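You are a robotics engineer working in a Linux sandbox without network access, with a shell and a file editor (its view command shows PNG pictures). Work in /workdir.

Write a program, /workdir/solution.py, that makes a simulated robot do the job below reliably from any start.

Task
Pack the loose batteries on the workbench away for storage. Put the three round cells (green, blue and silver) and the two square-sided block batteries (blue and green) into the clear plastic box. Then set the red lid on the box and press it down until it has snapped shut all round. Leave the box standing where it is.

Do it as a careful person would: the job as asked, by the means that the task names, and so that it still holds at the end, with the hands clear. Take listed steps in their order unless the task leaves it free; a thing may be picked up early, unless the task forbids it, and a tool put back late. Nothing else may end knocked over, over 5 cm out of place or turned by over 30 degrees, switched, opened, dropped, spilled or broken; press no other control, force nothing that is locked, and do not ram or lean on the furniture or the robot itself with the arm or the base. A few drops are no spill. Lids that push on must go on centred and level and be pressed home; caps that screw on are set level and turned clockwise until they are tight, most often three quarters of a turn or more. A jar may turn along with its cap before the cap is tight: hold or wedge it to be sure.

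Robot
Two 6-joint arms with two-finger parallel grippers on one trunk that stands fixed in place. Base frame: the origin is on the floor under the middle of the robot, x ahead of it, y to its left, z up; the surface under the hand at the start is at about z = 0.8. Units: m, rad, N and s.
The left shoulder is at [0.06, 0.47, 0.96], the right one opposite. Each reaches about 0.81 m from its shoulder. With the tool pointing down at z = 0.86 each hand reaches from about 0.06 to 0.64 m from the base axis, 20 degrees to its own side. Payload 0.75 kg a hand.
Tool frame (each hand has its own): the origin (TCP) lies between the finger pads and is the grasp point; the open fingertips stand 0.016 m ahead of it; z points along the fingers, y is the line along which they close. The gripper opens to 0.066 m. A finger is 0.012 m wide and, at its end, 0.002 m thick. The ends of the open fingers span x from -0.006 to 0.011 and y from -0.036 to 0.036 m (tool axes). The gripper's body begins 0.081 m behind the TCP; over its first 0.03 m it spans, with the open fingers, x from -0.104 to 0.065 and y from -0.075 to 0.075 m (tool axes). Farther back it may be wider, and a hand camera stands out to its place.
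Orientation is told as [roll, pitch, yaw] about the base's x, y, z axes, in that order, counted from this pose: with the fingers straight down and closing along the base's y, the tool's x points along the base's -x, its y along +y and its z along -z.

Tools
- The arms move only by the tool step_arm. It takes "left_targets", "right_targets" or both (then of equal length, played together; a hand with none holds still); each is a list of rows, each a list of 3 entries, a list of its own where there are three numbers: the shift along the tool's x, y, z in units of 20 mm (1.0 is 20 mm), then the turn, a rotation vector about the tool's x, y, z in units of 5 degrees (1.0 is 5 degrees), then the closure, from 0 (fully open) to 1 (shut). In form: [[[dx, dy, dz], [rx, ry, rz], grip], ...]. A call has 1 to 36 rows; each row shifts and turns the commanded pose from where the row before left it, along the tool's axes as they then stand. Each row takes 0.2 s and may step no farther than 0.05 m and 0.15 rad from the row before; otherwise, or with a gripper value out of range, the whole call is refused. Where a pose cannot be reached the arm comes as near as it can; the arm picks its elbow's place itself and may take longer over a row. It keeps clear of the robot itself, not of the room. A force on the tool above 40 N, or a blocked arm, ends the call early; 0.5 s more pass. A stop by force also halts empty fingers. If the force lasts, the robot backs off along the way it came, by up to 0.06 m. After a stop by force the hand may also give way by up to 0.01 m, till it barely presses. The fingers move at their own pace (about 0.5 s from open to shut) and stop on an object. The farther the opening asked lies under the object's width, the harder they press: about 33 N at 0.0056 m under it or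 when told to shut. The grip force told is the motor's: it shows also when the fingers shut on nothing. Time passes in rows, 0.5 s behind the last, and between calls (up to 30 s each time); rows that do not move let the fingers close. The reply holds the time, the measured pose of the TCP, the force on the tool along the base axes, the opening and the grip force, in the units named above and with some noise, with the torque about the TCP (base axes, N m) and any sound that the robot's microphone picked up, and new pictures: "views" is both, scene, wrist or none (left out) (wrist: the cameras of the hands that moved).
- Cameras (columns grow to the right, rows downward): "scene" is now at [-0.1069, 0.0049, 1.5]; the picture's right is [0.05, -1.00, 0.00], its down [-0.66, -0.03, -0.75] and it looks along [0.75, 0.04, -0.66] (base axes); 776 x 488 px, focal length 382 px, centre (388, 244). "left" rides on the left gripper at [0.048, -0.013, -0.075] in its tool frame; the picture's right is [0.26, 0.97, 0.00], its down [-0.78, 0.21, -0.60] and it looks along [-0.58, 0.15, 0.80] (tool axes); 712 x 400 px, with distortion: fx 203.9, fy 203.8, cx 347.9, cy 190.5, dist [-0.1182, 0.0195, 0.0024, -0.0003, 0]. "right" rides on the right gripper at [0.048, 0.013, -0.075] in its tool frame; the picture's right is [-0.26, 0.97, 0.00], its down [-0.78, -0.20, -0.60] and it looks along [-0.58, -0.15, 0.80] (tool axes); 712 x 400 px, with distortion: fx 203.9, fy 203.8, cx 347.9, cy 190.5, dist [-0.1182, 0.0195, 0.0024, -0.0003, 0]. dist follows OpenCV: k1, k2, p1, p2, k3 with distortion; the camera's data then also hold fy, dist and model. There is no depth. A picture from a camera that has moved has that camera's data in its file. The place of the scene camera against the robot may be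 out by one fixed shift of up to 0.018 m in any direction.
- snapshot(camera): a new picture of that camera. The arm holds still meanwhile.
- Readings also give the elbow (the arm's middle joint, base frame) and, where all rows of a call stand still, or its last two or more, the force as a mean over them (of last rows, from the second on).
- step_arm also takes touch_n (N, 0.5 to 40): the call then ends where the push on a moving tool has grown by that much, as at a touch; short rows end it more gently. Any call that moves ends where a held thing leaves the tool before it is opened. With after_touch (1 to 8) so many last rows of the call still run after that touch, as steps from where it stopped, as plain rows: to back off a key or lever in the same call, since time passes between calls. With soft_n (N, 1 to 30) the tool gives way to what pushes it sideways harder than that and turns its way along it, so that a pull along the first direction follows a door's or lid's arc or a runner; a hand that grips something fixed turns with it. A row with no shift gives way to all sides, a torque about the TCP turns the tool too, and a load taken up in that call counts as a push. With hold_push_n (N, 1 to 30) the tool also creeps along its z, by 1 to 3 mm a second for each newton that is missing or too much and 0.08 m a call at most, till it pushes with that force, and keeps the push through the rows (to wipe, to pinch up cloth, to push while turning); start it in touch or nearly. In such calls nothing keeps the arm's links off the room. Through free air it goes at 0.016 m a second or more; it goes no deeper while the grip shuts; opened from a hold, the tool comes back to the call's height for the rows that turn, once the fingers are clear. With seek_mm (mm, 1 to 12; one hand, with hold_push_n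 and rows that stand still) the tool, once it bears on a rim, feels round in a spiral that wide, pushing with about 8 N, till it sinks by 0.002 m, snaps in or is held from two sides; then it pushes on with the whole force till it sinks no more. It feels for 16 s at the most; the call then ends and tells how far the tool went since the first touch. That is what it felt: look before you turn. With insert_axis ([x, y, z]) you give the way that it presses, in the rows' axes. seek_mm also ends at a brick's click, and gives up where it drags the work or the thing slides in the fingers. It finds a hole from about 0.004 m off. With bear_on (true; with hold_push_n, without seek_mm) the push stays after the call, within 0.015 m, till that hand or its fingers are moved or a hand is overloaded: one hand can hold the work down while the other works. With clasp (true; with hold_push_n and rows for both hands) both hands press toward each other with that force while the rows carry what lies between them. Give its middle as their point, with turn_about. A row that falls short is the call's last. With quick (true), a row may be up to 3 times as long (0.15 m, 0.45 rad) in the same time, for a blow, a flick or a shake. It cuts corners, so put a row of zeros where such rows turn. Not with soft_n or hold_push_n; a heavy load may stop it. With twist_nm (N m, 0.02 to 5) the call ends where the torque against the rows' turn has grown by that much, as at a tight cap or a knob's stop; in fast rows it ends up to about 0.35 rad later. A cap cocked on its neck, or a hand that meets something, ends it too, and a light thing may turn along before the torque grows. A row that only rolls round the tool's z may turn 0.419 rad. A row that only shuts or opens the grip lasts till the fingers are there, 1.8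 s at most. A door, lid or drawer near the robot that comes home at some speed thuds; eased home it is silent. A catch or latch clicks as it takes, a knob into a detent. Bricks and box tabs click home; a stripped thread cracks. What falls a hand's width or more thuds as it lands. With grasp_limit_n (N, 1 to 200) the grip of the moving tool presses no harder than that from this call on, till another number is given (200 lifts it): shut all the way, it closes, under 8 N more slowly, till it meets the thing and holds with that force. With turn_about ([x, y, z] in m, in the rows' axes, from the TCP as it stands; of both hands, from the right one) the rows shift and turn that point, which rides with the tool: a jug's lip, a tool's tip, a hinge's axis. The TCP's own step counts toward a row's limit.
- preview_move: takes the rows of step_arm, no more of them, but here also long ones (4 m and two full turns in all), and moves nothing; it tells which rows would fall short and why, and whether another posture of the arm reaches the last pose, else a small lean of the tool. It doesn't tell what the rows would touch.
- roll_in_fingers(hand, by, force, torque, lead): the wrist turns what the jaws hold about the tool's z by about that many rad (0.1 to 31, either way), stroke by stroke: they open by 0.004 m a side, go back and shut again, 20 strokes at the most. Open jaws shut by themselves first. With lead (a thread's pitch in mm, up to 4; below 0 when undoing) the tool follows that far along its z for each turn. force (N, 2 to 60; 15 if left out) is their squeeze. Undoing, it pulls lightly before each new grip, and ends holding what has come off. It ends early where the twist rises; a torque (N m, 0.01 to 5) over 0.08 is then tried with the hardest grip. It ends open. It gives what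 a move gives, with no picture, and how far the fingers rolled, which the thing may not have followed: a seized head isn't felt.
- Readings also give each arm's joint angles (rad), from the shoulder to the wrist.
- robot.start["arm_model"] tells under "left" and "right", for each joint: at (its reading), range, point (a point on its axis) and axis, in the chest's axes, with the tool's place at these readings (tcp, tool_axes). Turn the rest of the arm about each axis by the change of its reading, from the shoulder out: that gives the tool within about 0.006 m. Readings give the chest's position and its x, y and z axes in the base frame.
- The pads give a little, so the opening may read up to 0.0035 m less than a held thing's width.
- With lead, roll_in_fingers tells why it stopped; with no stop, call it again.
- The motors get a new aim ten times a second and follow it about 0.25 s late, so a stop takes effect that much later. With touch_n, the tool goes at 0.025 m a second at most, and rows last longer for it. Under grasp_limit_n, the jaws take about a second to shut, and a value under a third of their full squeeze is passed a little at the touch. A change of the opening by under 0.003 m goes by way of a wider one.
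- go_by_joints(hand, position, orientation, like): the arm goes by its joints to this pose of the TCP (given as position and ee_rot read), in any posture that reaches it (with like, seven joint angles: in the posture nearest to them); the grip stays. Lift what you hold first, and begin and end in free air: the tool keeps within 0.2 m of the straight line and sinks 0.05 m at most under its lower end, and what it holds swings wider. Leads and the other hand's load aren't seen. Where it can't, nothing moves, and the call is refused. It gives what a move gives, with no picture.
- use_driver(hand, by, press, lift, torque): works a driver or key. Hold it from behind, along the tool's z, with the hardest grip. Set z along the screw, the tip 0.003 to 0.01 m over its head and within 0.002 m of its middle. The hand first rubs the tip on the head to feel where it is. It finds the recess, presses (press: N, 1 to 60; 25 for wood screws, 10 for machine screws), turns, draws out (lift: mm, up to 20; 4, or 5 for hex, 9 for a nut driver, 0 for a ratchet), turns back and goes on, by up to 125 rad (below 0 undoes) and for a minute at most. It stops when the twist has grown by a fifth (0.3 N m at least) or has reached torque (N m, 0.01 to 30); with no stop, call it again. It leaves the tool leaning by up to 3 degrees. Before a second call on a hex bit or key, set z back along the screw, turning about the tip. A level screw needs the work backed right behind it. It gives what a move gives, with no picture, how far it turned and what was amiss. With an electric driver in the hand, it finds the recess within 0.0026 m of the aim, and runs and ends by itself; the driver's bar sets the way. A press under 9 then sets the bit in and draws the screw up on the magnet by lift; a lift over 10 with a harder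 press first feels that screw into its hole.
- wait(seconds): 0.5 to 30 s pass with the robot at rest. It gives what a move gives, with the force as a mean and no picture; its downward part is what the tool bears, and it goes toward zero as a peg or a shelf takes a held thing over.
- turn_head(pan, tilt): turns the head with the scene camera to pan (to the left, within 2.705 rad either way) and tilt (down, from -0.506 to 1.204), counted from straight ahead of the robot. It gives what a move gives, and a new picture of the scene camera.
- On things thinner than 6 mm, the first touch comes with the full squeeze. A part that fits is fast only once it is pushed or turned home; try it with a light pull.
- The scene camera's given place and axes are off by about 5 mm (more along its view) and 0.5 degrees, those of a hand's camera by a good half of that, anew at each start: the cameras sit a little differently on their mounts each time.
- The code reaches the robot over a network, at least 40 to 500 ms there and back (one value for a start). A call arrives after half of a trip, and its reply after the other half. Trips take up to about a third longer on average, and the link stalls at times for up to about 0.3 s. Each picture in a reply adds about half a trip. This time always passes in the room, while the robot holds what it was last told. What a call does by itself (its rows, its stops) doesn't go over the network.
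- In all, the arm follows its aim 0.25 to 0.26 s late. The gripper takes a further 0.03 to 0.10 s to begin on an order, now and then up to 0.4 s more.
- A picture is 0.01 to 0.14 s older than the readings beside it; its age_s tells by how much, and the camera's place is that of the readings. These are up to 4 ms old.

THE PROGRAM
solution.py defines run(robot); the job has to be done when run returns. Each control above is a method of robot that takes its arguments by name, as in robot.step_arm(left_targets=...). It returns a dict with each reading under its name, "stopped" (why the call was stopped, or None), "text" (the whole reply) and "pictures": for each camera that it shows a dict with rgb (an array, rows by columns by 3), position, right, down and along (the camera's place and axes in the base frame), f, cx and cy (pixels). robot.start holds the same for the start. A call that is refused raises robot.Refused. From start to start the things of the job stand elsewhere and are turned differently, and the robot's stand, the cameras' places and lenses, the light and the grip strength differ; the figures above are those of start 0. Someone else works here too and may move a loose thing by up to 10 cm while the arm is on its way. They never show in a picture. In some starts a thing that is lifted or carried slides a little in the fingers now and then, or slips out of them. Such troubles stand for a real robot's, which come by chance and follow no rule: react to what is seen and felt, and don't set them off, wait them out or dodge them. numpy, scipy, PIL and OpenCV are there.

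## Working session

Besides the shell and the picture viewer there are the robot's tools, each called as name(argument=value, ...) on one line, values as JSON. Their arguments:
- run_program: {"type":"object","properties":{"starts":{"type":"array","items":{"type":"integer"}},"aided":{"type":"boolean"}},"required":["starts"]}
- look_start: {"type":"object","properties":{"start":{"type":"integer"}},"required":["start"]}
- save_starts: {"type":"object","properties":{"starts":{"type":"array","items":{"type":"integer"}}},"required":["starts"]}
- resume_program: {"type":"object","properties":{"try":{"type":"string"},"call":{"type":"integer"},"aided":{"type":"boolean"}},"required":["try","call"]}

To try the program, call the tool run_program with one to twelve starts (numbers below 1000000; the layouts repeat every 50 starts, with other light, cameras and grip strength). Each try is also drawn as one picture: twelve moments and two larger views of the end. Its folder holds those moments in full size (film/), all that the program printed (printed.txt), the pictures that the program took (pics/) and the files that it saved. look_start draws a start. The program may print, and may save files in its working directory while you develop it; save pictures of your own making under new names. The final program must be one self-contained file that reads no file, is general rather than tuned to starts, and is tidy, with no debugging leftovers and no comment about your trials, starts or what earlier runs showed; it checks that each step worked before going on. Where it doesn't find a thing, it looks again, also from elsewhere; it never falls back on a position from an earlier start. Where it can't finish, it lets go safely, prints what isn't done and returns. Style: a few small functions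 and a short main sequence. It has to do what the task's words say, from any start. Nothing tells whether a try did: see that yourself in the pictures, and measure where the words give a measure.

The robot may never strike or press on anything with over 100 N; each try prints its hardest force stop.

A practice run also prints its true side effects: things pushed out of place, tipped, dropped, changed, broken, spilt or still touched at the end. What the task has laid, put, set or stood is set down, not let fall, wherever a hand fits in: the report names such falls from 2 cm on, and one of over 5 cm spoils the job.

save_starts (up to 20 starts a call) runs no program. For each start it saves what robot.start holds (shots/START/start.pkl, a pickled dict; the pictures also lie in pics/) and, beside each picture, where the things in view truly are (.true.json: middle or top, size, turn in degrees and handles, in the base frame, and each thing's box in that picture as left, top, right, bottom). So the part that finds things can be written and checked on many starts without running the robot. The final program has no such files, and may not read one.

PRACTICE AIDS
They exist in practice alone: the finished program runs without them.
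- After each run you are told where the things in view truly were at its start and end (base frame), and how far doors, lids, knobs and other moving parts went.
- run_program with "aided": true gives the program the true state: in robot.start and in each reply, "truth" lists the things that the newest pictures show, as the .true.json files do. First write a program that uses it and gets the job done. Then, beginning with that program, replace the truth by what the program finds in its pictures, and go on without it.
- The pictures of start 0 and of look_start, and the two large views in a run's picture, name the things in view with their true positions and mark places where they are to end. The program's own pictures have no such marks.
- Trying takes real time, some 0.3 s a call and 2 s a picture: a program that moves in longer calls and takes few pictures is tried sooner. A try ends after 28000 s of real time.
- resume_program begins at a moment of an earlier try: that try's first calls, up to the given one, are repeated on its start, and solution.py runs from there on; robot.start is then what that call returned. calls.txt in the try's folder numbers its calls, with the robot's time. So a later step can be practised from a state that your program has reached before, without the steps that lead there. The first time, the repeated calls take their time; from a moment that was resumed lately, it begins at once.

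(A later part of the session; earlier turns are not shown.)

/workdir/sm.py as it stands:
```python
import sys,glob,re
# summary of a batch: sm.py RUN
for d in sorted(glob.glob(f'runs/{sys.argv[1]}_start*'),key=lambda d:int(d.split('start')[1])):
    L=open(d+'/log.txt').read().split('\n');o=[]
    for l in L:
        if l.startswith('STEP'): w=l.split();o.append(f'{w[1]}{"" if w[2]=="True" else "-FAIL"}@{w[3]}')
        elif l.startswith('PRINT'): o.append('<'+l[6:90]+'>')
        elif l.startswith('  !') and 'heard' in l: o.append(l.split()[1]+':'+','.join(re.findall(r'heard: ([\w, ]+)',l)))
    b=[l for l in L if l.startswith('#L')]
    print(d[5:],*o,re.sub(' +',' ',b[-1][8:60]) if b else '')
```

run_program(starts=[50,51,52,53,54,55,56,57,58,60,64,66], aided=true)

```text
start 50: the program ran to its end; ended at 912 s after 431 calls; force stops 0; side effects: none; picture: runs/046_start50/film.png
truly, at the start (base frame, m): green rechargeable cell middle [0.5, 0.1, 0.807], turned 0.0 degrees; clear spares box middle [0.382, -0.017, 0.83], turned -171.0 degrees; blue rechargeable cell middle [0.44, 0.1, 0.807], turned 0.0 degrees; silver rechargeable cell middle [0.38, 0.1, 0.807], turned 0.0 degrees; block battery middle [0.545, 0.098, 0.824], turned -146.0 degrees; block battery middle [0.363, -0.104, 0.824], turned 168.0 degrees; lid middle [0.41, -0.24, 0.85], turned -90.0 degrees; steel parts dish middle [0.41, -0.24, 0.821], turned -90.0 degrees; brass wool tip cleaner middle [0.66, -0.215, 0.814], turned -90.0 degrees; soldering iron cord middle [0.628, -0.045, 0.808]; circuit board with a cold joint middle [0.65, -0.33, 0.806], turned -84.0 degrees; soldering iron middle [0.75, -0.135, 0.838], turned 90.0 degrees; red spare board middle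 [0.6, 0.095, 0.804], turned -79.0 degrees; solder reel middle [0.745, -0.215, 0.813], turned -78.0 degrees
truly, at the end (base frame, m): green rechargeable cell middle [0.424, -0.004, 0.811], turned 11.0 degrees; clear spares box middle [0.387, -0.012, 0.83], turned -172.0 degrees; blue rechargeable cell middle [0.439, -0.003, 0.811], turned 10.0 degrees; silver rechargeable cell middle [0.404, -0.014, 0.811], turned 10.0 degrees; purple spare board middle [0.595, -0.505, 0.804], turned -113.0 degrees; steel parts dish middle [0.409, -0.242, 0.821], turned -92.0 degrees; black spare board middle [0.595, 0.405, 0.804], turned -116.0 degrees; pliers middle [0.681, -0.572, 0.807], turned 2.0 degrees; circuit board with a cold joint middle [0.65, -0.33, 0.806], turned -84.0 degrees
truly, parts that move: parts scale tare button slides from 0 (shut) to 2 (open) mm: -0 at the start, -0 to -0 on the way, -0 at the end; heat dial turns from -125 (shut) to 125 (open) degrees: -125 at the start, -125 to -125 on the way, -125 at the end; soldering station switch turns from -10 (shut) to 10 (open) degrees: -10 at the start, -10 to -10 on the way, -10 at the end; fan rotor turns from 0 (shut) to 360 (open) degrees: -0 at the start, -0 to -0 on the way, -0 at the end
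pack: the fingers missed the silver cell

start 51: the program ran to its end; ended at 924 s after 435 calls; force stops 0; side effects: none; picture: runs/046_start51/film.png
truly, at the start (base frame, m): green rechargeable cell middle [0.4, 0.2, 0.807], turned 0.0 degrees; clear spares box middle [0.291, 0.062, 0.83], turned 54.0 degrees; blue rechargeable cell middle [0.34, 0.2, 0.807], turned 0.0 degrees; silver rechargeable cell middle [0.28, 0.2, 0.807], turned 0.0 degrees; block battery middle [0.449, 0.159, 0.824], turned 173.0 degrees; block battery middle [0.413, -0.002, 0.824], turned -159.0 degrees; lid middle [0.31, -0.14, 0.85], turned -90.0 degrees; steel parts dish middle [0.31, -0.14, 0.821], turned -90.0 degrees; large nut middle [0.488, -0.09, 0.803], turned -90.0 degrees; soldering iron cord middle [0.528, 0.055, 0.808]; wing nut middle [0.508, -0.165, 0.807], turned -50.0 degrees; brass wool tip cleaner middle [0.56, -0.115, 0.814], turned -90.0 degrees; red spare board middle [0.5, 0.195, 0.804], turned -79.0 degrees; soldering iron middle [0.65, -0.035, 0.838], turned 90.0 degrees; circuit board with a cold joint middle [0.55, -0.23, 0.806], turned -84.0 degrees; heat dial middle [0.63, 0.1, 0.83], turned to -125.0 degrees (shut -125.0, open 125.0)
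truly, at the end (base frame, m): clear spares box middle [0.292, 0.061, 0.83], turned 53.0 degrees; black spare board middle [0.495, 0.505, 0.804], turned -116.0 degrees; parts scale tare button middle [0.524, -0.625, 0.819], slid to -0.0 (shut 0.0, open 0.002); purple spare board middle [0.495, -0.405, 0.804], turned -113.0 degrees; marker pen middle [0.56, 0.43, 0.809], turned -20.0 degrees; pliers middle [0.581, -0.471, 0.807], turned 2.0 degrees; parts scale middle [0.61, -0.57, 0.809], turned -90.0 degrees; touch stylus middle [0.581, 0.331, 0.804], turned 104.0 degrees; stub aerial middle [0.647, 0.433, 0.804], turned 14.0 degrees; flux pen middle [0.604, -0.313, 0.807], turned -97.0 degrees; usb extender middle [0.681, 0.452, 0.804], turned -17.0 degrees; red spare board middle [0.5, 0.195, 0.804], turned -79.0 degrees; circuit board with a cold joint middle [0.55, -0.23, 0.806], turned -84.0 degrees
truly, parts that move: heat dial turns from -125 (shut) to 125 (open) degrees: -125 at the start, -125 to -125 on the way, -125 at the end; parts scale tare button slides from 0 (shut) to 2 (open) mm: -0 at the start, -0 to -0 on the way, -0 at the end; soldering station switch turns from -10 (shut) to 10 (open) degrees: -10 at the start, -10 to -10 on the way, -10 at the end

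start 52: the program ran to its end; ended at 894 s after 436 calls; force stops 0; side effects: none; picture: runs/046_start52/film.png
truly, at the start (base frame, m): green rechargeable cell middle [0.5, 0.15, 0.807], turned 0.0 degrees; clear spares box middle [0.391, 0.015, 0.83], turned -68.0 degrees; blue rechargeable cell middle [0.44, 0.15, 0.807], turned 0.0 degrees; silver rechargeable cell middle [0.38, 0.15, 0.807], turned 0.0 degrees; block battery middle [0.503, 0.096, 0.824], turned -17.0 degrees; block battery middle [0.522, -0.025, 0.824], turned -8.0 degrees; lid middle [0.41, -0.19, 0.85], turned -90.0 degrees; steel parts dish middle [0.41, -0.19, 0.821], turned -90.0 degrees; red spare board middle [0.6, 0.145, 0.804], turned -79.0 degrees; brass wool tip cleaner middle [0.66, -0.165, 0.814], turned -90.0 degrees; soldering iron cord middle [0.628, 0.005, 0.808]; circuit board with a cold joint middle [0.65, -0.28, 0.806], turned -84.0 degrees; touch stylus middle [0.681, 0.281, 0.804], turned 104.0 degrees
truly, at the end (base frame, m): clear spares box middle [0.389, 0.016, 0.83], turned -69.0 degrees; silver rechargeable cell middle [0.406, -0.03, 0.811], turned -71.0 degrees; purple spare board middle [0.595, -0.455, 0.804], turned -113.0 degrees; black spare board middle [0.595, 0.455, 0.804], turned -116.0 degrees; steel parts dish middle [0.41, -0.19, 0.821], turned -90.0 degrees; pliers middle [0.681, -0.521, 0.807], turned 2.0 degrees; marker pen middle [0.66, 0.38, 0.809], turned -20.0 degrees
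truly, parts that move: parts scale tare button slides from 0 (shut) to 2 (open) mm: -0 at the start, -0 to -0 on the way, -0 at the end; heat dial turns from -125 (shut) to 125 (open) degrees: -125 at the start, -125 to -125 on the way, -125 at the end; soldering station switch turns from -10 (shut) to 10 (open) degrees: -10 at the start, -10 to -10 on the way, -10 at the end
cover: stopped in row 7 (right hand): the held thing left the tool; the commanded pose is now the measured one
cover: the red lid slipped out of the fingers

start 53: the program ran to its end; ended at 814 s after 397 calls; force stops 0; side effects: none; picture: runs/046_start53/film.png
truly, at the start (base frame, m): green rechargeable cell middle [0.4, 0.2, 0.807], turned 0.0 degrees; clear spares box middle [0.28, 0.025, 0.83], turned 4.0 degrees; blue rechargeable cell middle [0.34, 0.2, 0.807], turned 0.0 degrees; silver rechargeable cell middle [0.28, 0.2, 0.807], turned 0.0 degrees; block battery middle [0.37, 0.131, 0.824], turned -96.0 degrees; block battery middle [0.419, 0.018, 0.824], turned -156.0 degrees; lid middle [0.31, -0.14, 0.85], turned -90.0 degrees; steel parts dish middle [0.31, -0.14, 0.821], turned -90.0 degrees; red spare board middle [0.5, 0.195, 0.804], turned -79.0 degrees; large nut middle [0.488, -0.09, 0.803], turned -90.0 degrees; large washer middle [0.503, -0.125, 0.801], turned -10.0 degrees; wing nut middle [0.508, -0.165, 0.807], turned -50.0 degrees; touch stylus middle [0.581, 0.331, 0.804], turned 104.0 degrees; marker pen middle [0.56, 0.43, 0.809], turned -20.0 degrees; black spare board middle [0.495, 0.505, 0.804], turned -116.0 degrees; brass wool tip cleaner middle [0.56, -0.115, 0.814], turned -90.0 degrees
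truly, at the end (base frame, m): green rechargeable cell middle [0.302, 0.021, 0.811], turned 6.0 degrees; clear spares box middle [0.289, 0.018, 0.83], turned 6.0 degrees; blue rechargeable cell middle [0.328, 0.024, 0.811], turned 4.0 degrees; black spare board middle [0.495, 0.505, 0.804], turned -116.0 degrees; parts scale tare button middle [0.524, -0.625, 0.819], slid to -0.0 (shut 0.0, open 0.002); purple spare board middle [0.495, -0.405, 0.804], turned -113.0 degrees; pliers middle [0.581, -0.471, 0.807], turned 2.0 degrees; marker pen middle [0.56, 0.43, 0.809], turned -20.0 degrees; parts scale middle [0.61, -0.57, 0.809], turned -90.0 degrees; touch stylus middle [0.581, 0.331, 0.804], turned 104.0 degrees; stub aerial middle [0.647, 0.433, 0.804], turned 14.0 degrees; flux pen middle [0.604, -0.313, 0.807], turned -97.0 degrees; circuit board with a cold joint middle [0.55, -0.23, 0.806], turned -84.0 degrees; usb extender middle [0.681, 0.451, 0.804], turned -17.0 degrees; red spare board middle [0.5, 0.195, 0.804], turned -79.0 degrees
truly, parts that move: parts scale tare button slides from 0 (shut) to 2 (open) mm: -0 at the start, -0 to -0 on the way, -0 at the end; heat dial turns from -125 (shut) to 125 (open) degrees: -125 at the start, -125 to -125 on the way, -125 at the end; soldering station switch turns from -10 (shut) to 10 (open) degrees: -10 at the start, -10 to -10 on the way, -10 at the end

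start 54: the program ran to its end; ended at 959 s after 415 calls; force stops 0; side effects: none; picture: runs/046_start54/film.png
truly, at the start (base frame, m): green rechargeable cell middle [0.5, 0.2, 0.807], turned 0.0 degrees; clear spares box middle [0.411, 0.044, 0.83], turned 154.0 degrees; blue rechargeable cell middle [0.44, 0.2, 0.807], turned 0.0 degrees; silver rechargeable cell middle [0.38, 0.2, 0.807], turned 0.0 degrees; block battery middle [0.561, 0.082, 0.824], turned -128.0 degrees; block battery middle [0.554, -0.061, 0.824], turned -131.0 degrees; lid middle [0.41, -0.14, 0.85], turned -90.0 degrees; steel parts dish middle [0.41, -0.14, 0.821], turned -90.0 degrees; red spare board middle [0.6, 0.195, 0.804], turned -79.0 degrees; soldering iron cord middle [0.628, 0.055, 0.808]; brass wool tip cleaner middle [0.66, -0.115, 0.814], turned -90.0 degrees; circuit board with a cold joint middle [0.65, -0.23, 0.806], turned -84.0 degrees; touch stylus middle [0.681, 0.331, 0.804], turned 104.0 degrees; cross screwdriver middle [0.74, 0.255, 0.815], turned -6.0 degrees; marker pen middle [0.66, 0.43, 0.809], turned -20.0 degrees; heat dial middle [0.73, 0.1, 0.83], turned to -125.0 degrees (shut -125.0, open 125.0)
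truly, at the end (base frame, m): green rechargeable cell middle [0.452, 0.015, 0.811], turned -28.0 degrees; clear spares box middle [0.419, 0.033, 0.83], turned 155.0 degrees; blue rechargeable cell middle [0.466, 0.01, 0.811], turned -27.0 degrees; silver rechargeable cell middle [0.431, 0.03, 0.811], turned 156.0 degrees; block battery middle [0.376, 0.063, 0.828], turned -84.0 degrees; black spare board middle [0.595, 0.505, 0.804], turned -116.0 degrees; purple spare board middle [0.595, -0.405, 0.804], turned -113.0 degrees; marker pen middle [0.66, 0.43, 0.809], turned -20.0 degrees; pliers middle [0.681, -0.471, 0.807], turned 2.0 degrees
truly, parts that move: heat dial turns from -125 (shut) to 125 (open) degrees: -125 at the start, -125 to -125 on the way, -125 at the end; parts scale tare button slides from 0 (shut) to 2 (open) mm: -0 at the start, -0 to -0 on the way, -0 at the end; soldering station switch turns from -10 (shut) to 10 (open) degrees: -10 at the start, -10 to -10 on the way, -10 at the end
pack: the fingers missed the silver cell
pack: no way to take the green block to the box
pack: no way to take the green block to the box

start 55: the program ran to its end; ended at 819 s after 355 calls; force stops 0; side effects: none; picture: runs/046_start55/film.png
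truly, at the start (base frame, m): green rechargeable cell middle [0.45, 0.15, 0.807], turned 0.0 degrees; clear spares box middle [0.317, 0.013, 0.83], turned -82.0 degrees; blue rechargeable cell middle [0.39, 0.15, 0.807], turned 0.0 degrees; silver rechargeable cell middle [0.33, 0.15, 0.807], turned 0.0 degrees; block battery middle [0.444, 0.0, 0.824], turned -56.0 degrees; block battery middle [0.418, -0.057, 0.824], turned -175.0 degrees; lid middle [0.36, -0.19, 0.85], turned -90.0 degrees; steel parts dish middle [0.36, -0.19, 0.821], turned -90.0 degrees; red spare board middle [0.55, 0.145, 0.804], turned -79.0 degrees; soldering iron cord middle [0.578, 0.005, 0.808]; brass wool tip cleaner middle [0.61, -0.165, 0.814], turned -90.0 degrees; circuit board with a cold joint middle [0.6, -0.28, 0.806], turned -84.0 degrees; touch stylus middle [0.631, 0.281, 0.804], turned 104.0 degrees; soldering iron middle [0.7, -0.085, 0.838], turned 90.0 degrees; soldering station switch middle [0.684, 0.088, 0.827], turned to -10.0 degrees (shut -10.0, open 10.0); heat dial middle [0.68, 0.05, 0.83], turned to -125.0 degrees (shut -125.0, open 125.0)
truly, at the end (base frame, m): clear spares box middle [0.316, 0.003, 0.83], turned -81.0 degrees; purple spare board middle [0.545, -0.455, 0.804], turned -113.0 degrees; black spare board middle [0.545, 0.455, 0.804], turned -116.0 degrees; pliers middle [0.631, -0.521, 0.807], turned 2.0 degrees; marker pen middle [0.61, 0.38, 0.809], turned -20.0 degrees; steel parts dish middle [0.361, -0.19, 0.821], turned -89.0 degrees; parts scale middle [0.66, -0.62, 0.809], turned -90.0 degrees; circuit board with a cold joint middle [0.6, -0.28, 0.806], turned -84.0 degrees; flux pen middle [0.654, -0.363, 0.807], turned -97.0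 degrees
truly, parts that move: soldering station switch turns from -10 (shut) to 10 (open) degrees: -10 at the start, -10 to -10 on the way, -10 at the end; heat dial turns from -125 (shut) to 125 (open) degrees: -125 at the start, -125 to -125 on the way, -125 at the end; parts scale tare button slides from 0 (shut) to 2 (open) mm: -0 at the start, -0 to -0 on the way, -0 at the end

start 56: the program ran to its end; ended at 717 s after 338 calls; force stops 0; side effects: none; picture: runs/046_start56/film.png
truly, at the start (base frame, m): green rechargeable cell middle [0.5, 0.15, 0.807], turned 0.0 degrees; clear spares box middle [0.37, 0.012, 0.83], turned -81.0 degrees; blue rechargeable cell middle [0.44, 0.15, 0.807], turned 0.0 degrees; silver rechargeable cell middle [0.38, 0.15, 0.807], turned 0.0 degrees; block battery middle [0.453, 0.0, 0.824], turned -102.0 degrees; block battery middle [0.557, -0.126, 0.824], turned -27.0 degrees; lid middle [0.41, -0.19, 0.85], turned -90.0 degrees; steel parts dish middle [0.41, -0.19, 0.821], turned -90.0 degrees; soldering iron cord middle [0.628, 0.005, 0.808]; brass wool tip cleaner middle [0.66, -0.165, 0.814], turned -90.0 degrees; circuit board with a cold joint middle [0.65, -0.28, 0.806], turned -84.0 degrees; red spare board middle [0.6, 0.145, 0.804], turned -79.0 degrees; soldering iron middle [0.75, -0.085, 0.838], turned 90.0 degrees
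truly, at the end (base frame, m): clear spares box middle [0.37, 0.005, 0.83], turned -80.0 degrees; purple spare board middle [0.595, -0.455, 0.804], turned -113.0 degrees; black spare board middle [0.595, 0.455, 0.804], turned -116.0 degrees; steel parts dish middle [0.41, -0.189, 0.821], turned -90.0 degrees; pliers middle [0.681, -0.521, 0.807], turned 2.0 degrees; marker pen middle [0.66, 0.38, 0.809], turned -20.0 degrees
truly, parts that move: heat dial turns from -125 (shut) to 125 (open) degrees: -125 at the start, -125 to -125 on the way, -125 at the end; soldering station switch turns from -10 (shut) to 10 (open) degrees: -10 at the start, -10 to -10 on the way, -10 at the end; parts scale tare button slides from 0 (shut) to 2 (open) mm: -0 at the start, -0 to -0 on the way, -0 at the end

start 57: the program ran to its end; ended at 773 s after 374 calls; force stops 0; side effects: none; picture: runs/046_start57/film.png
truly, at the start (base frame, m): green rechargeable cell middle [0.45, 0.1, 0.807], turned 0.0 degrees; clear spares box middle [0.326, -0.036, 0.83], turned 117.0 degrees; blue rechargeable cell middle [0.39, 0.1, 0.807], turned 0.0 degrees; silver rechargeable cell middle [0.33, 0.1, 0.807], turned 0.0 degrees; block battery middle [0.467, 0.006, 0.824], turned 14.0 degrees; block battery middle [0.434, -0.065, 0.824], turned -11.0 degrees; lid middle [0.36, -0.24, 0.85], turned -90.0 degrees; steel parts dish middle [0.36, -0.24, 0.821], turned -90.0 degrees; soldering iron cord middle [0.578, -0.045, 0.808]; brass wool tip cleaner middle [0.61, -0.215, 0.814], turned -90.0 degrees; red spare board middle [0.55, 0.095, 0.804], turned -79.0 degrees; circuit board with a cold joint middle [0.6, -0.33, 0.806], turned -84.0 degrees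; soldering iron middle [0.7, -0.135, 0.838], turned 90.0 degrees; solder reel middle [0.695, -0.215, 0.813], turned -77.0 degrees
truly, at the end (base frame, m): clear spares box middle [0.332, -0.039, 0.83], turned 117.0 degrees; purple spare board middle [0.545, -0.505, 0.804], turned -113.0 degrees; black spare board middle [0.545, 0.405, 0.804], turned -116.0 degrees; steel parts dish middle [0.36, -0.24, 0.821], turned -89.0 degrees; pliers middle [0.631, -0.571, 0.807], turned 2.0 degrees; circuit board with a cold joint middle [0.6, -0.33, 0.806], turned -84.0 degrees; marker pen middle [0.61, 0.33, 0.809], turned -20.0 degrees; wing nut middle [0.558, -0.265, 0.807], turned -50.0 degrees; flux pen middle [0.654, -0.413, 0.807], turned -97.0 degrees; parts scale middle [0.66, -0.67, 0.809], turned -90.0 degrees
truly, parts that move: parts scale tare button slides from 0 (shut) to 2 (open) mm: -0 at the start, -0 to -0 on the way, -0 at the end; heat dial turns from -125 (shut) to 125 (open) degrees: -125 at the start, -125 to -125 on the way, -125 at the end; soldering station switch turns from -10 (shut) to 10 (open) degrees: -10 at the start, -10 to -10 on the way, -10 at the end
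pack: the blue block slipped out of the fingers

start 58: the program ran to its end; ended at 0 s after 0 calls; force stops 0; side effects: none; picture: runs/046_start58/film.png
truly, at the start (base frame, m): green rechargeable cell middle [0.5, 0.1, 0.807], turned 0.0 degrees; clear spares box middle [0.39, -0.05, 0.83], turned -90.0 degrees; blue rechargeable cell middle [0.44, 0.1, 0.807], turned 0.0 degrees; silver rechargeable cell middle [0.38, 0.1, 0.807], turned 0.0 degrees; block battery middle [0.49, -0.032, 0.824], turned 47.0 degrees; block battery middle [0.527, -0.235, 0.824], turned -71.0 degrees; lid middle [0.41, -0.24, 0.85], turned -90.0 degrees; steel parts dish middle [0.41, -0.24, 0.821], turned -90.0 degrees; soldering iron cord middle [0.628, -0.045, 0.808]; brass wool tip cleaner middle [0.66, -0.215, 0.814], turned -90.0 degrees; red spare board middle [0.6, 0.095, 0.804], turned -79.0 degrees
truly, at the end (base frame, m): green rechargeable cell middle [0.5, 0.1, 0.807], turned 0.0 degrees; clear spares box middle [0.39, -0.05, 0.83], turned -90.0 degrees; blue rechargeable cell middle [0.44, 0.1, 0.807], turned 0.0 degrees; silver rechargeable cell middle [0.38, 0.1, 0.807], turned 0.0 degrees; block battery middle [0.49, -0.032, 0.824], turned 47.0 degrees; block battery middle [0.527, -0.235, 0.824], turned -71.0 degrees; lid middle [0.41, -0.24, 0.85], turned -90.0 degrees; steel parts dish middle [0.41, -0.24, 0.821], turned -90.0 degrees; soldering iron cord middle [0.628, -0.045, 0.808]; brass wool tip cleaner middle [0.66, -0.215, 0.814], turned -90.0 degrees; red spare board middle [0.6, 0.095, 0.804], turned -79.0 degrees
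survey: the left arm has no free way
survey: the left arm has no free way
survey: the left arm has no free way
survey: the left arm has no free way
survey: the left arm has no free way
survey: the left arm has no free way
Not done: the batteries are not all in the box, and the lid is not on.
rest: the left arm has no free way
rest: the left arm has no free way
rest: the left arm has no free way

start 60: the program ran to its end; ended at 956 s after 442 calls; force stops 0; side effects: none; picture: runs/046_start60/film.png
truly, at the start (base frame, m): green rechargeable cell middle [0.45, 0.15, 0.807], turned 0.0 degrees; clear spares box middle [0.335, -0.028, 0.83], turned 7.0 degrees; blue rechargeable cell middle [0.39, 0.15, 0.807], turned 0.0 degrees; silver rechargeable cell middle [0.33, 0.15, 0.807], turned 0.0 degrees; block battery middle [0.465, 0.066, 0.824], turned -55.0 degrees; block battery middle [0.498, -0.162, 0.824], turned 70.0 degrees; lid middle [0.36, -0.19, 0.85], turned -90.0 degrees; steel parts dish middle [0.36, -0.19, 0.821], turned -90.0 degrees; red spare board middle [0.55, 0.145, 0.804], turned -79.0 degrees; touch stylus middle [0.631, 0.281, 0.804], turned 104.0 degrees; large nut middle [0.538, -0.14, 0.803], turned -90.0 degrees; soldering iron cord middle [0.578, 0.005, 0.808]; large washer middle [0.553, -0.175, 0.801], turned -10.0 degrees; wing nut middle [0.558, -0.215, 0.807], turned -50.0 degrees; marker pen middle [0.61, 0.38, 0.809], turned -20.0 degrees; cross screwdriver middle [0.69, 0.205, 0.815], turned -6.0 degrees
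truly, at the end (base frame, m): clear spares box middle [0.348, -0.027, 0.83], turned 7.0 degrees; purple spare board middle [0.545, -0.455, 0.804], turned -113.0 degrees; black spare board middle [0.545, 0.455, 0.804], turned -116.0 degrees; pliers middle [0.631, -0.521, 0.807], turned 2.0 degrees; marker pen middle [0.61, 0.38, 0.809], turned -20.0 degrees; steel parts dish middle [0.361, -0.186, 0.821], turned -89.0 degrees; parts scale middle [0.66, -0.62, 0.809], turned -90.0 degrees; circuit board with a cold joint middle [0.6, -0.28, 0.806], turned -84.0 degrees; flux pen middle [0.654, -0.363, 0.807], turned -97.0 degrees
truly, parts that move: soldering station switch turns from -10 (shut) to 10 (open) degrees: -10 at the start, -10 to -10 on the way, -10 at the end; parts scale tare button slides from 0 (shut) to 2 (open) mm: -0 at the start, -0 to -0 on the way, -0 at the end; heat dial turns from -125 (shut) to 125 (open) degrees: -125 at the start, -125 to -125 on the way, -125 at the end; fume fan switch turns from -10 (shut) to 10 (open) degrees: -10 at the start, -10 to -10 on the way, -10 at the end

start 64: the program ran to its end; ended at 499 s after 252 calls; force stops 1, the hardest at 40 N; side effects: none; picture: runs/046_start64/film.png
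truly, at the start (base frame, m): green rechargeable cell middle [0.45, 0.2, 0.807], turned 0.0 degrees; clear spares box middle [0.343, 0.093, 0.83], turned 171.0 degrees; blue rechargeable cell middle [0.39, 0.2, 0.807], turned 0.0 degrees; silver rechargeable cell middle [0.33, 0.2, 0.807], turned 0.0 degrees; block battery middle [0.514, 0.069, 0.824], turned 172.0 degrees; block battery middle [0.467, 0.108, 0.824], turned -146.0 degrees; lid middle [0.36, -0.14, 0.85], turned -90.0 degrees; steel parts dish middle [0.36, -0.14, 0.821], turned -90.0 degrees; soldering iron cord middle [0.578, 0.055, 0.808]; red spare board middle [0.55, 0.195, 0.804], turned -79.0 degrees; brass wool tip cleaner middle [0.61, -0.115, 0.814], turned -90.0 degrees; circuit board with a cold joint middle [0.6, -0.23, 0.806], turned -84.0 degrees; soldering iron middle [0.7, -0.035, 0.838], turned 90.0 degrees
truly, at the end (base frame, m): green rechargeable cell middle [0.379, 0.068, 0.811], turned -14.0 degrees; clear spares box middle [0.343, 0.083, 0.83], turned 166.0 degrees; blue rechargeable cell middle [0.394, 0.07, 0.811], turned -14.0 degrees; silver rechargeable cell middle [0.355, 0.095, 0.811], turned -74.0 degrees; block battery middle [0.306, 0.098, 0.828], turned -104.0 degrees; block battery middle [0.336, 0.071, 0.828], turned -10.0 degrees; black spare board middle [0.545, 0.505, 0.804], turned -116.0 degrees; marker pen middle [0.61, 0.43, 0.809], turned -20.0 degrees; parts scale tare button middle [0.574, -0.625, 0.819], slid to -0.0 (shut 0.0, open 0.002); purple spare board middle [0.545, -0.405, 0.804], turned -113.0 degrees; stub aerial middle [0.697, 0.433, 0.804], turned 14.0 degrees; pliers middle [0.631, -0.472, 0.807], turned 2.0 degrees; touch stylus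 middle [0.631, 0.331, 0.804], turned 104.0 degrees; usb extender middle [0.731, 0.451, 0.804], turned -17.0 degrees; parts scale middle [0.66, -0.57, 0.809], turned -90.0 degrees; lid middle [0.36, -0.14, 0.85], turned -90.0 degrees
truly, parts that move: parts scale tare button slides from 0 (shut) to 2 (open) mm: -0 at the start, -0 to -0 on the way, -0 at the end; heat dial turns from -125 (shut) to 125 (open) degrees: -125 at the start, -125 to -125 on the way, -125 at the end; soldering station switch turns from -10 (shut) to 10 (open) degrees: -10 at the start, -10 to -10 on the way, -10 at the end
pack: the silver cell slipped out of the fingers
pack: the left arm did not arrive
pack: the left arm did not arrive
pack: stopped in row 9 (left hand): the force on the tool passed its limit at 40 N (the readings are from after the stop); the commanded pose is now the measured one
pack: stopped in row 29 (left hand): the arm was blocked; the commanded pose is now the measured one
pack: the left arm did not arrive
pack: stopped in row 16 (left hand): the arm was blocked; the commanded pose is now the measured one
pack: the left arm did not arrive
pack: the left arm did not arrive
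pack: the left arm did not arrive
pack: the left arm did not arrive
pack: the left arm did not arrive
pack: the left arm did not arrive
pack: the left arm did not arrive
Not done: the batteries are not all in the box, and the lid is not on.
rest: the left arm did not arrive
rest: the left arm did not arrive
rest: the left arm did not arrive

start 66: the program ran to its end; ended at 1020 s after 434 calls; force stops 0; side effects: none; picture: runs/046_start66/film.png
truly, at the start (base frame, m): green rechargeable cell middle [0.45, 0.15, 0.807], turned 0.0 degrees; clear spares box middle [0.339, -0.036, 0.83], turned -175.0 degrees; blue rechargeable cell middle [0.39, 0.15, 0.807], turned 0.0 degrees; silver rechargeable cell middle [0.33, 0.15, 0.807], turned 0.0 degrees; block battery middle [0.395, 0.066, 0.824], turned 24.0 degrees; block battery middle [0.49, -0.119, 0.824], turned 59.0 degrees; lid middle [0.36, -0.19, 0.85], turned -90.0 degrees; steel parts dish middle [0.36, -0.19, 0.821], turned -90.0 degrees; red spare board middle [0.55, 0.145, 0.804], turned -79.0 degrees; touch stylus middle [0.631, 0.281, 0.804], turned 104.0 degrees; marker pen middle [0.61, 0.38, 0.809], turned -20.0 degrees; black spare board middle [0.545, 0.455, 0.804], turned -116.0 degrees; cross screwdriver middle [0.69, 0.205, 0.815], turned -6.0 degrees; soldering iron cord middle [0.578, 0.005, 0.808]; large nut middle [0.538, -0.14, 0.803], turned -90.0 degrees; soldering station switch middle [0.684, 0.088, 0.827], turned to -10.0 degrees (shut -10.0, open 10.0)
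truly, at the end (base frame, m): clear spares box middle [0.352, -0.037, 0.83], turned -176.0 degrees; purple spare board middle [0.545, -0.455, 0.804], turned -113.0 degrees; black spare board middle [0.545, 0.455, 0.804], turned -116.0 degrees; parts scale tare button middle [0.574, -0.675, 0.819], slid to -0.0 (shut 0.0, open 0.002); pliers middle [0.631, -0.522, 0.807], turned 2.0 degrees; marker pen middle [0.61, 0.38, 0.809], turned -20.0 degrees; steel parts dish middle [0.36, -0.189, 0.821], turned -89.0 degrees; parts scale middle [0.66, -0.62, 0.809], turned -90.0 degrees; circuit board with a cold joint middle [0.6, -0.28, 0.806], turned -84.0 degrees; flux pen middle [0.654, -0.363, 0.807], turned -97.0 degrees
truly, parts that move: soldering station switch turns from -10 (shut) to 10 (open) degrees: -10 at the start, -10 to -10 on the way, -10 at the end; parts scale tare button slides from 0 (shut) to 2 (open) mm: -0 at the start, -0 to -0 on the way, -0 at the end; heat dial turns from -125 (shut) to 125 (open) degrees: -125 at the start, -125 to -125 on the way, -125 at the end; fume fan switch turns from -10 (shut) to 10 (open) degrees: -10 at the start, -10 to -10 on the way, -10 at the end
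```

```bash
cd /workdir && python3 sm.py 046 | cut -c1-420; grep -vE "^#L" runs/046_start64/log.txt | sed 's/  */ /g' | awk '/PRINT.*slipped/{f=1} f' | grep -n "" | awk -F: '1' | grep -B22 -A10 -m1 "did not arrive" | cut -c1-220
```

```text
046_start50 survey@57 <70 pack: the fingers missed the silver cell> pack@239 cover@400 403:snap press@431 rest@431 [ 0. 0. 29.] dyaw 0.0 tilt 0 [0.851, 0.868] lid [0.
046_start51 survey@59 pack@199 cover@403 409:snap press@435 rest@435 [ 0. 0. 29.] dyaw 0.0 tilt 0 [0.851, 0.868] lid [0.
046_start52 survey@57 pack@188 <225 cover: stopped in row 7 (right hand): the held thing left the tool; the commande> <380 cover: the red lid slipped out of the fingers> cover@404 407:snap press@436 rest@436 [ 0. 0. 29.] dyaw 0.0 tilt 0 [0.851, 0.868] lid [0.
046_start53 survey@58 pack@194 cover@368 371:snap press@397 rest@397 [ 0. 0. 29.] dyaw -1.0 tilt 0 [0.851, 0.868] lid [0
046_start54 survey@57 <67 pack: the fingers missed the silver cell> <151 pack: no way to take the green block to the box> <207 pack: no way to take the green block to the box> pack@268 cover@386 389:snap press@415 rest@415 [ 0. 0. 29.] dyaw -1.0 tilt 0 [0.851, 0.868] lid [0
046_start55 survey@58 pack@216 cover@323 327:snap press@355 rest@355 [ 0. 0. 29.] dyaw 0.0 tilt 0 [0.851, 0.868] lid [0.
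046_start56 survey@57 pack@207 cover@307 310:snap press@338 rest@338 [ 0. 0. 29.] dyaw 0.0 tilt 0 [0.851, 0.868] lid [0.
046_start57 survey@58 <152 pack: the blue block slipped out of the fingers> pack@235 cover@342 346:snap press@374 rest@374 [ 0. 0. 29.] dyaw 0.0 tilt 0 [0.851, 0.868] lid [0.
046_start58 <0 survey: the left arm has no free way> <0 survey: the left arm has no free way> <0 survey: the left arm has no free way> <0 survey: the left arm has no free way> <0 survey: the left arm has no free way> <0 survey: the left arm has no free way> survey-FAIL@0 <0 Not done: the batteries are not all in the box, and the lid is not on.> <0 rest: the left arm has no free way> <0 rest: the left arm has no free 
046_start60 survey@56 pack@199 cover@407 411:snap press@442 rest@442 [ 0. 0. 29.] dyaw 0.0 tilt 0 [0.851, 0.868] lid [0.
046_start64 survey@57 <71 pack: the silver cell slipped out of the fingers> <231 pack: the left arm did not arrive> <233 pack: the left arm did not arrive> <234 pack: stopped in row 9 (left hand): the force on the tool passed its limit at 40> <235 pack: stopped in row 29 (left hand): the arm was blocked; the commanded pose is > <237 pack: the left arm did not arrive> <239 pack: stopped in row 16 (left hand): the arm 
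046_start66 survey@56 pack@194 382:snap cover@401 press@434 rest@434 [ 0. 0. 31.] dyaw 1.0 tilt 0 [0.852, 0.869] lid [0.
105: mv 204 l [0.4674 0.1049 0.849 ] e [-0.3 -1.2 2.1] [-0.3 0.3 0.1] q [-0.79 0.77 1.11 0.17 1.21 -1.43] F [-4.4, 4.5, -4.2] w 0.0164 t 392.3
106: mv 205 l [0.4686 0.1065 0.877 ] e [ 0.2 -2.1 6.3] [-0.8 -0.3 0. ] q [-0.79 0.73 1.08 0.18 1.27 -1.41] F [8.9, -9.8, 1.1] w 0.0164 t 393.9
107: mv 207 l [0.3373 0.0739 0.9394] e [ 2.3 -0.1 7.4] [-0.7 -0.8 0.3] q [-0.95 0.53 1.21 -0.02 1.46 2.41] F [2.5, -4.0, -0.3] w 0.0164 t 403.9
108: loc 211 pic 43 clear box True 0.33 [0.343 0.081 0.8298] yaw 165.4 tilt 0.0 ERR [ 0. -2. -0.2] -0.6 tt 0 ['97/199', '153/261'] 2.5s
109: mv 212 l [0.3357 0.0738 0.9289] e [1.5 0.2 6.9] [-0.6 -0.6 0.3] q [-0.96 0.54 1.24 -0.02 1.44 2.42] F [-1.9, 3.7, -2.9] w 0.0164 t 409.6
110: mv 213 l [0.3352 0.0735 0.9276] e [ 1. -0.1 5.6] [-0.4 -0.6 0.1] q [-0.96 0.54 1.24 -0.02 1.44 2.42] F [-3.3, 3.4, -3.9] w 0.0164 t 410.7
111: mv 214 l [0.335 0.073 0.9277] e [ 0.8 -0.6 5.7] [-0.6 -0.5 0.2] q [-0.96 0.54 1.24 -0.02 1.44 2.42] F [5.9, -8.4, 1.7] w 0.0164 t 411.9
112: mv 215 l [0.3352 0.0731 0.9276] e [ 1. -0.5 5.6] [-0.5 -0.7 0. ] q [-0.96 0.54 1.24 -0.02 1.44 2.42] F [-1.8, 3.8, -3.4] w 0.0164 t 413.1
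113: mv 216 l [0.3354 0.0728 0.928 ] e [ 1.2 -0.8 6. ] [-0.6 -0.7 0.1] q [-0.96 0.54 1.23 -0.02 1.44 2.42] F [4.4, -5.7, -0.4] w 0.0164 t 414.3
114: mv 217 l [0.3352 0.0702 0.8789] e [ 1. -3.4 6.9] [-1.1 -0.5 -0.1] q [-0.96 0.59 1.32 -0.03 1.3 2.43] F [1.2, -2.8, -2.0] w 0.0164 t 416.5
115: mv 218 l [0.3361 0.0721 0.8648] e [ 1.8 -1.5 7.8] [-0.5 -0.6 -0.1] q [-0.96 0.61 1.33 -0.02 1.27 2.43] F [-5.8, 7.4, -4.0] w 0.0164 t 418.1
116: mv 219 l [0.3358 0.072 0.8641] e [ 1.6 -1.6 7.1] [-0.6 -0.7 0.1] q [-0.96 0.61 1.34 -0.03 1.27 2.43] F [2.3, -4.5, -1.6] w 0.0164 t 419.3
117: mv 220 l [0.3362 0.0719 0.8645] e [ 0.4 -0.1 0.4] [-0. -0.1 -0. ] q [-0.96 0.61 1.33 -0.02 1.27 2.43] F [1.0, -0.9, -5.7] w 0.0224 t 421.3
118: mv 221 l [0.3367 0.0725 0.9474] e [0.5 0.6 7.8] [-0.4 -0.5 0. ] q [-0.96 0.52 1.2 -0.02 1.48 2.42] F [-6.1, 8.2, -4.2] w 0.0224 t 423.9
119: mv 222 l [0.3451 0.1131 0.9546] e [ 0.3 -1.6 6.7] [-1.2 -0.5 0. ] q [-0.84 0.31 1.53 -0.13 1.2 -0.39] F [5.7, -7.2, 1.5] w 0.066 t 429.7
120: loc 226 pic 45 clear box True 0.49 [0.3432 0.0815 0.8298] yaw 165.5 tilt 0.0 ERR [ 0.2 -1.5 -0.2] -0.5 tt 0 ['197/338', '204/310'] 2.8s
121: loc 226 pic 45 blue cell True 0.48 [0.3976 0.0676 0.8068] yaw -13.1 tilt 90.0 ERR [ 3.6 -2.4 -4.2] 0.9 tt 90 ['25/63', '11/18'] 0.6s
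122: loc 226 pic 45 green cell True 0.42 [0.3806 0.0669 0.8068] yaw -13.1 tilt 90.0 ERR [ 1.6 -1.1 -4.2] 0.9 tt 90 ['35/65', '7/19'] 0.4s
123: loc 226 pic 45 blue block True 0.67 [0.306 0.0947 0.8219] yaw 72.6 tilt 0.0 ERR [-30. 23.7 -6.1] 82.6 tt 0 ['40/59', '8/19'] 0.2s
124: loc 226 pic 45 green block True 0.61 [0.3372 0.0676 0.8219] yaw 170.4 tilt 0.0 ERR [ 1.2 -3.4 -6.1] 0.4 tt 0 ['41/63', '4/19'] 0.2s
125: mv 227 l [0.4639 0.1267 0.9428] e [ 0.1 -1.9 5. ] [-0.7 0.1 -0. ] q [-0.49 0.84 0.8 -0.62 1.74 -1.26] F [-15.7, 8.4, -5.4] w 0.066 t 439.7
126: mv 231 l [ 0.3424 -0.0261 1.0524] e [ 17.7 -65.6 114.7] [-3.7 1.6 7.1] q [-1.29 1.03 0.03 0.76 1.91 1.82] F [4.8, -15.3, 11.0] w 0.066 t 451.0
127:PRINT 231 pack: the left arm did not arrive
128: ! 232 step_arm None ['left hand out of reach, approached as far as the arm can: row 7 (row 7: the arm is stretched; short by 0.027 m and 0.087 rad)']
129: ! 233 step_arm None ['left hand out of reach, approached as far as the arm can: row 1 (row 1: the arm is stretched; short by 0.016 m and 0.07 rad)']
130: mv 233 l [0.3573 0.0035 1.0689] e [ 28. -517. 13.] [ 77.8 19.8 -150.2] q [-1.24 0.93 0.17 0.76 1.94 1.8 ] F [-1.8, 0.7, -7.7] w 0.066 t 453.8
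131:PRINT 233 pack: the left arm did not arrive
132: ! 234 step_arm stopped in row 9 (left hand): the force on the tool passed its limit at 40 N (the readings are from after the stop); the commanded pose is now the measured one ['stops so far: 1, the hardest at 40 N',
133: mv 234 l [ 0.2489 -0.0062 1.0442] e [ -80.4 -526.8 -11.7] [-51.2 -34.3 125.5] q [-1.44 1.04 0.06 0.84 2.2 2.6 ] F [-2.6, 8.7, -7.4] w 0.066 t 456.1
134:PRINT 234 pack: stopped in row 9 (left hand): the force on the tool passed its limit at 40 N (the readings are from after the stop); the commanded pose is now the measured one
135: ! 235 step_arm stopped in row 29 (left hand): the arm was blocked; the commanded pose is now the measured one ['stops so far: 2, the hardest at 40 N', 'stopped in row 29 (left hand): the arm was blocked; the command
136: mv 235 l [0.5545 0.501 1.1295] e [225.2 -19.6 73.7] [ 7.8 15.1 -33.5] q [0.03 0.81 0.02 0.1 2.22 0.46] F [-12.0, -1.1, -10.6] w 0.066 t 463.1
137:PRINT 235 pack: stopped in row 29 (left hand): the arm was blocked; the commanded pose is now the measured one
```

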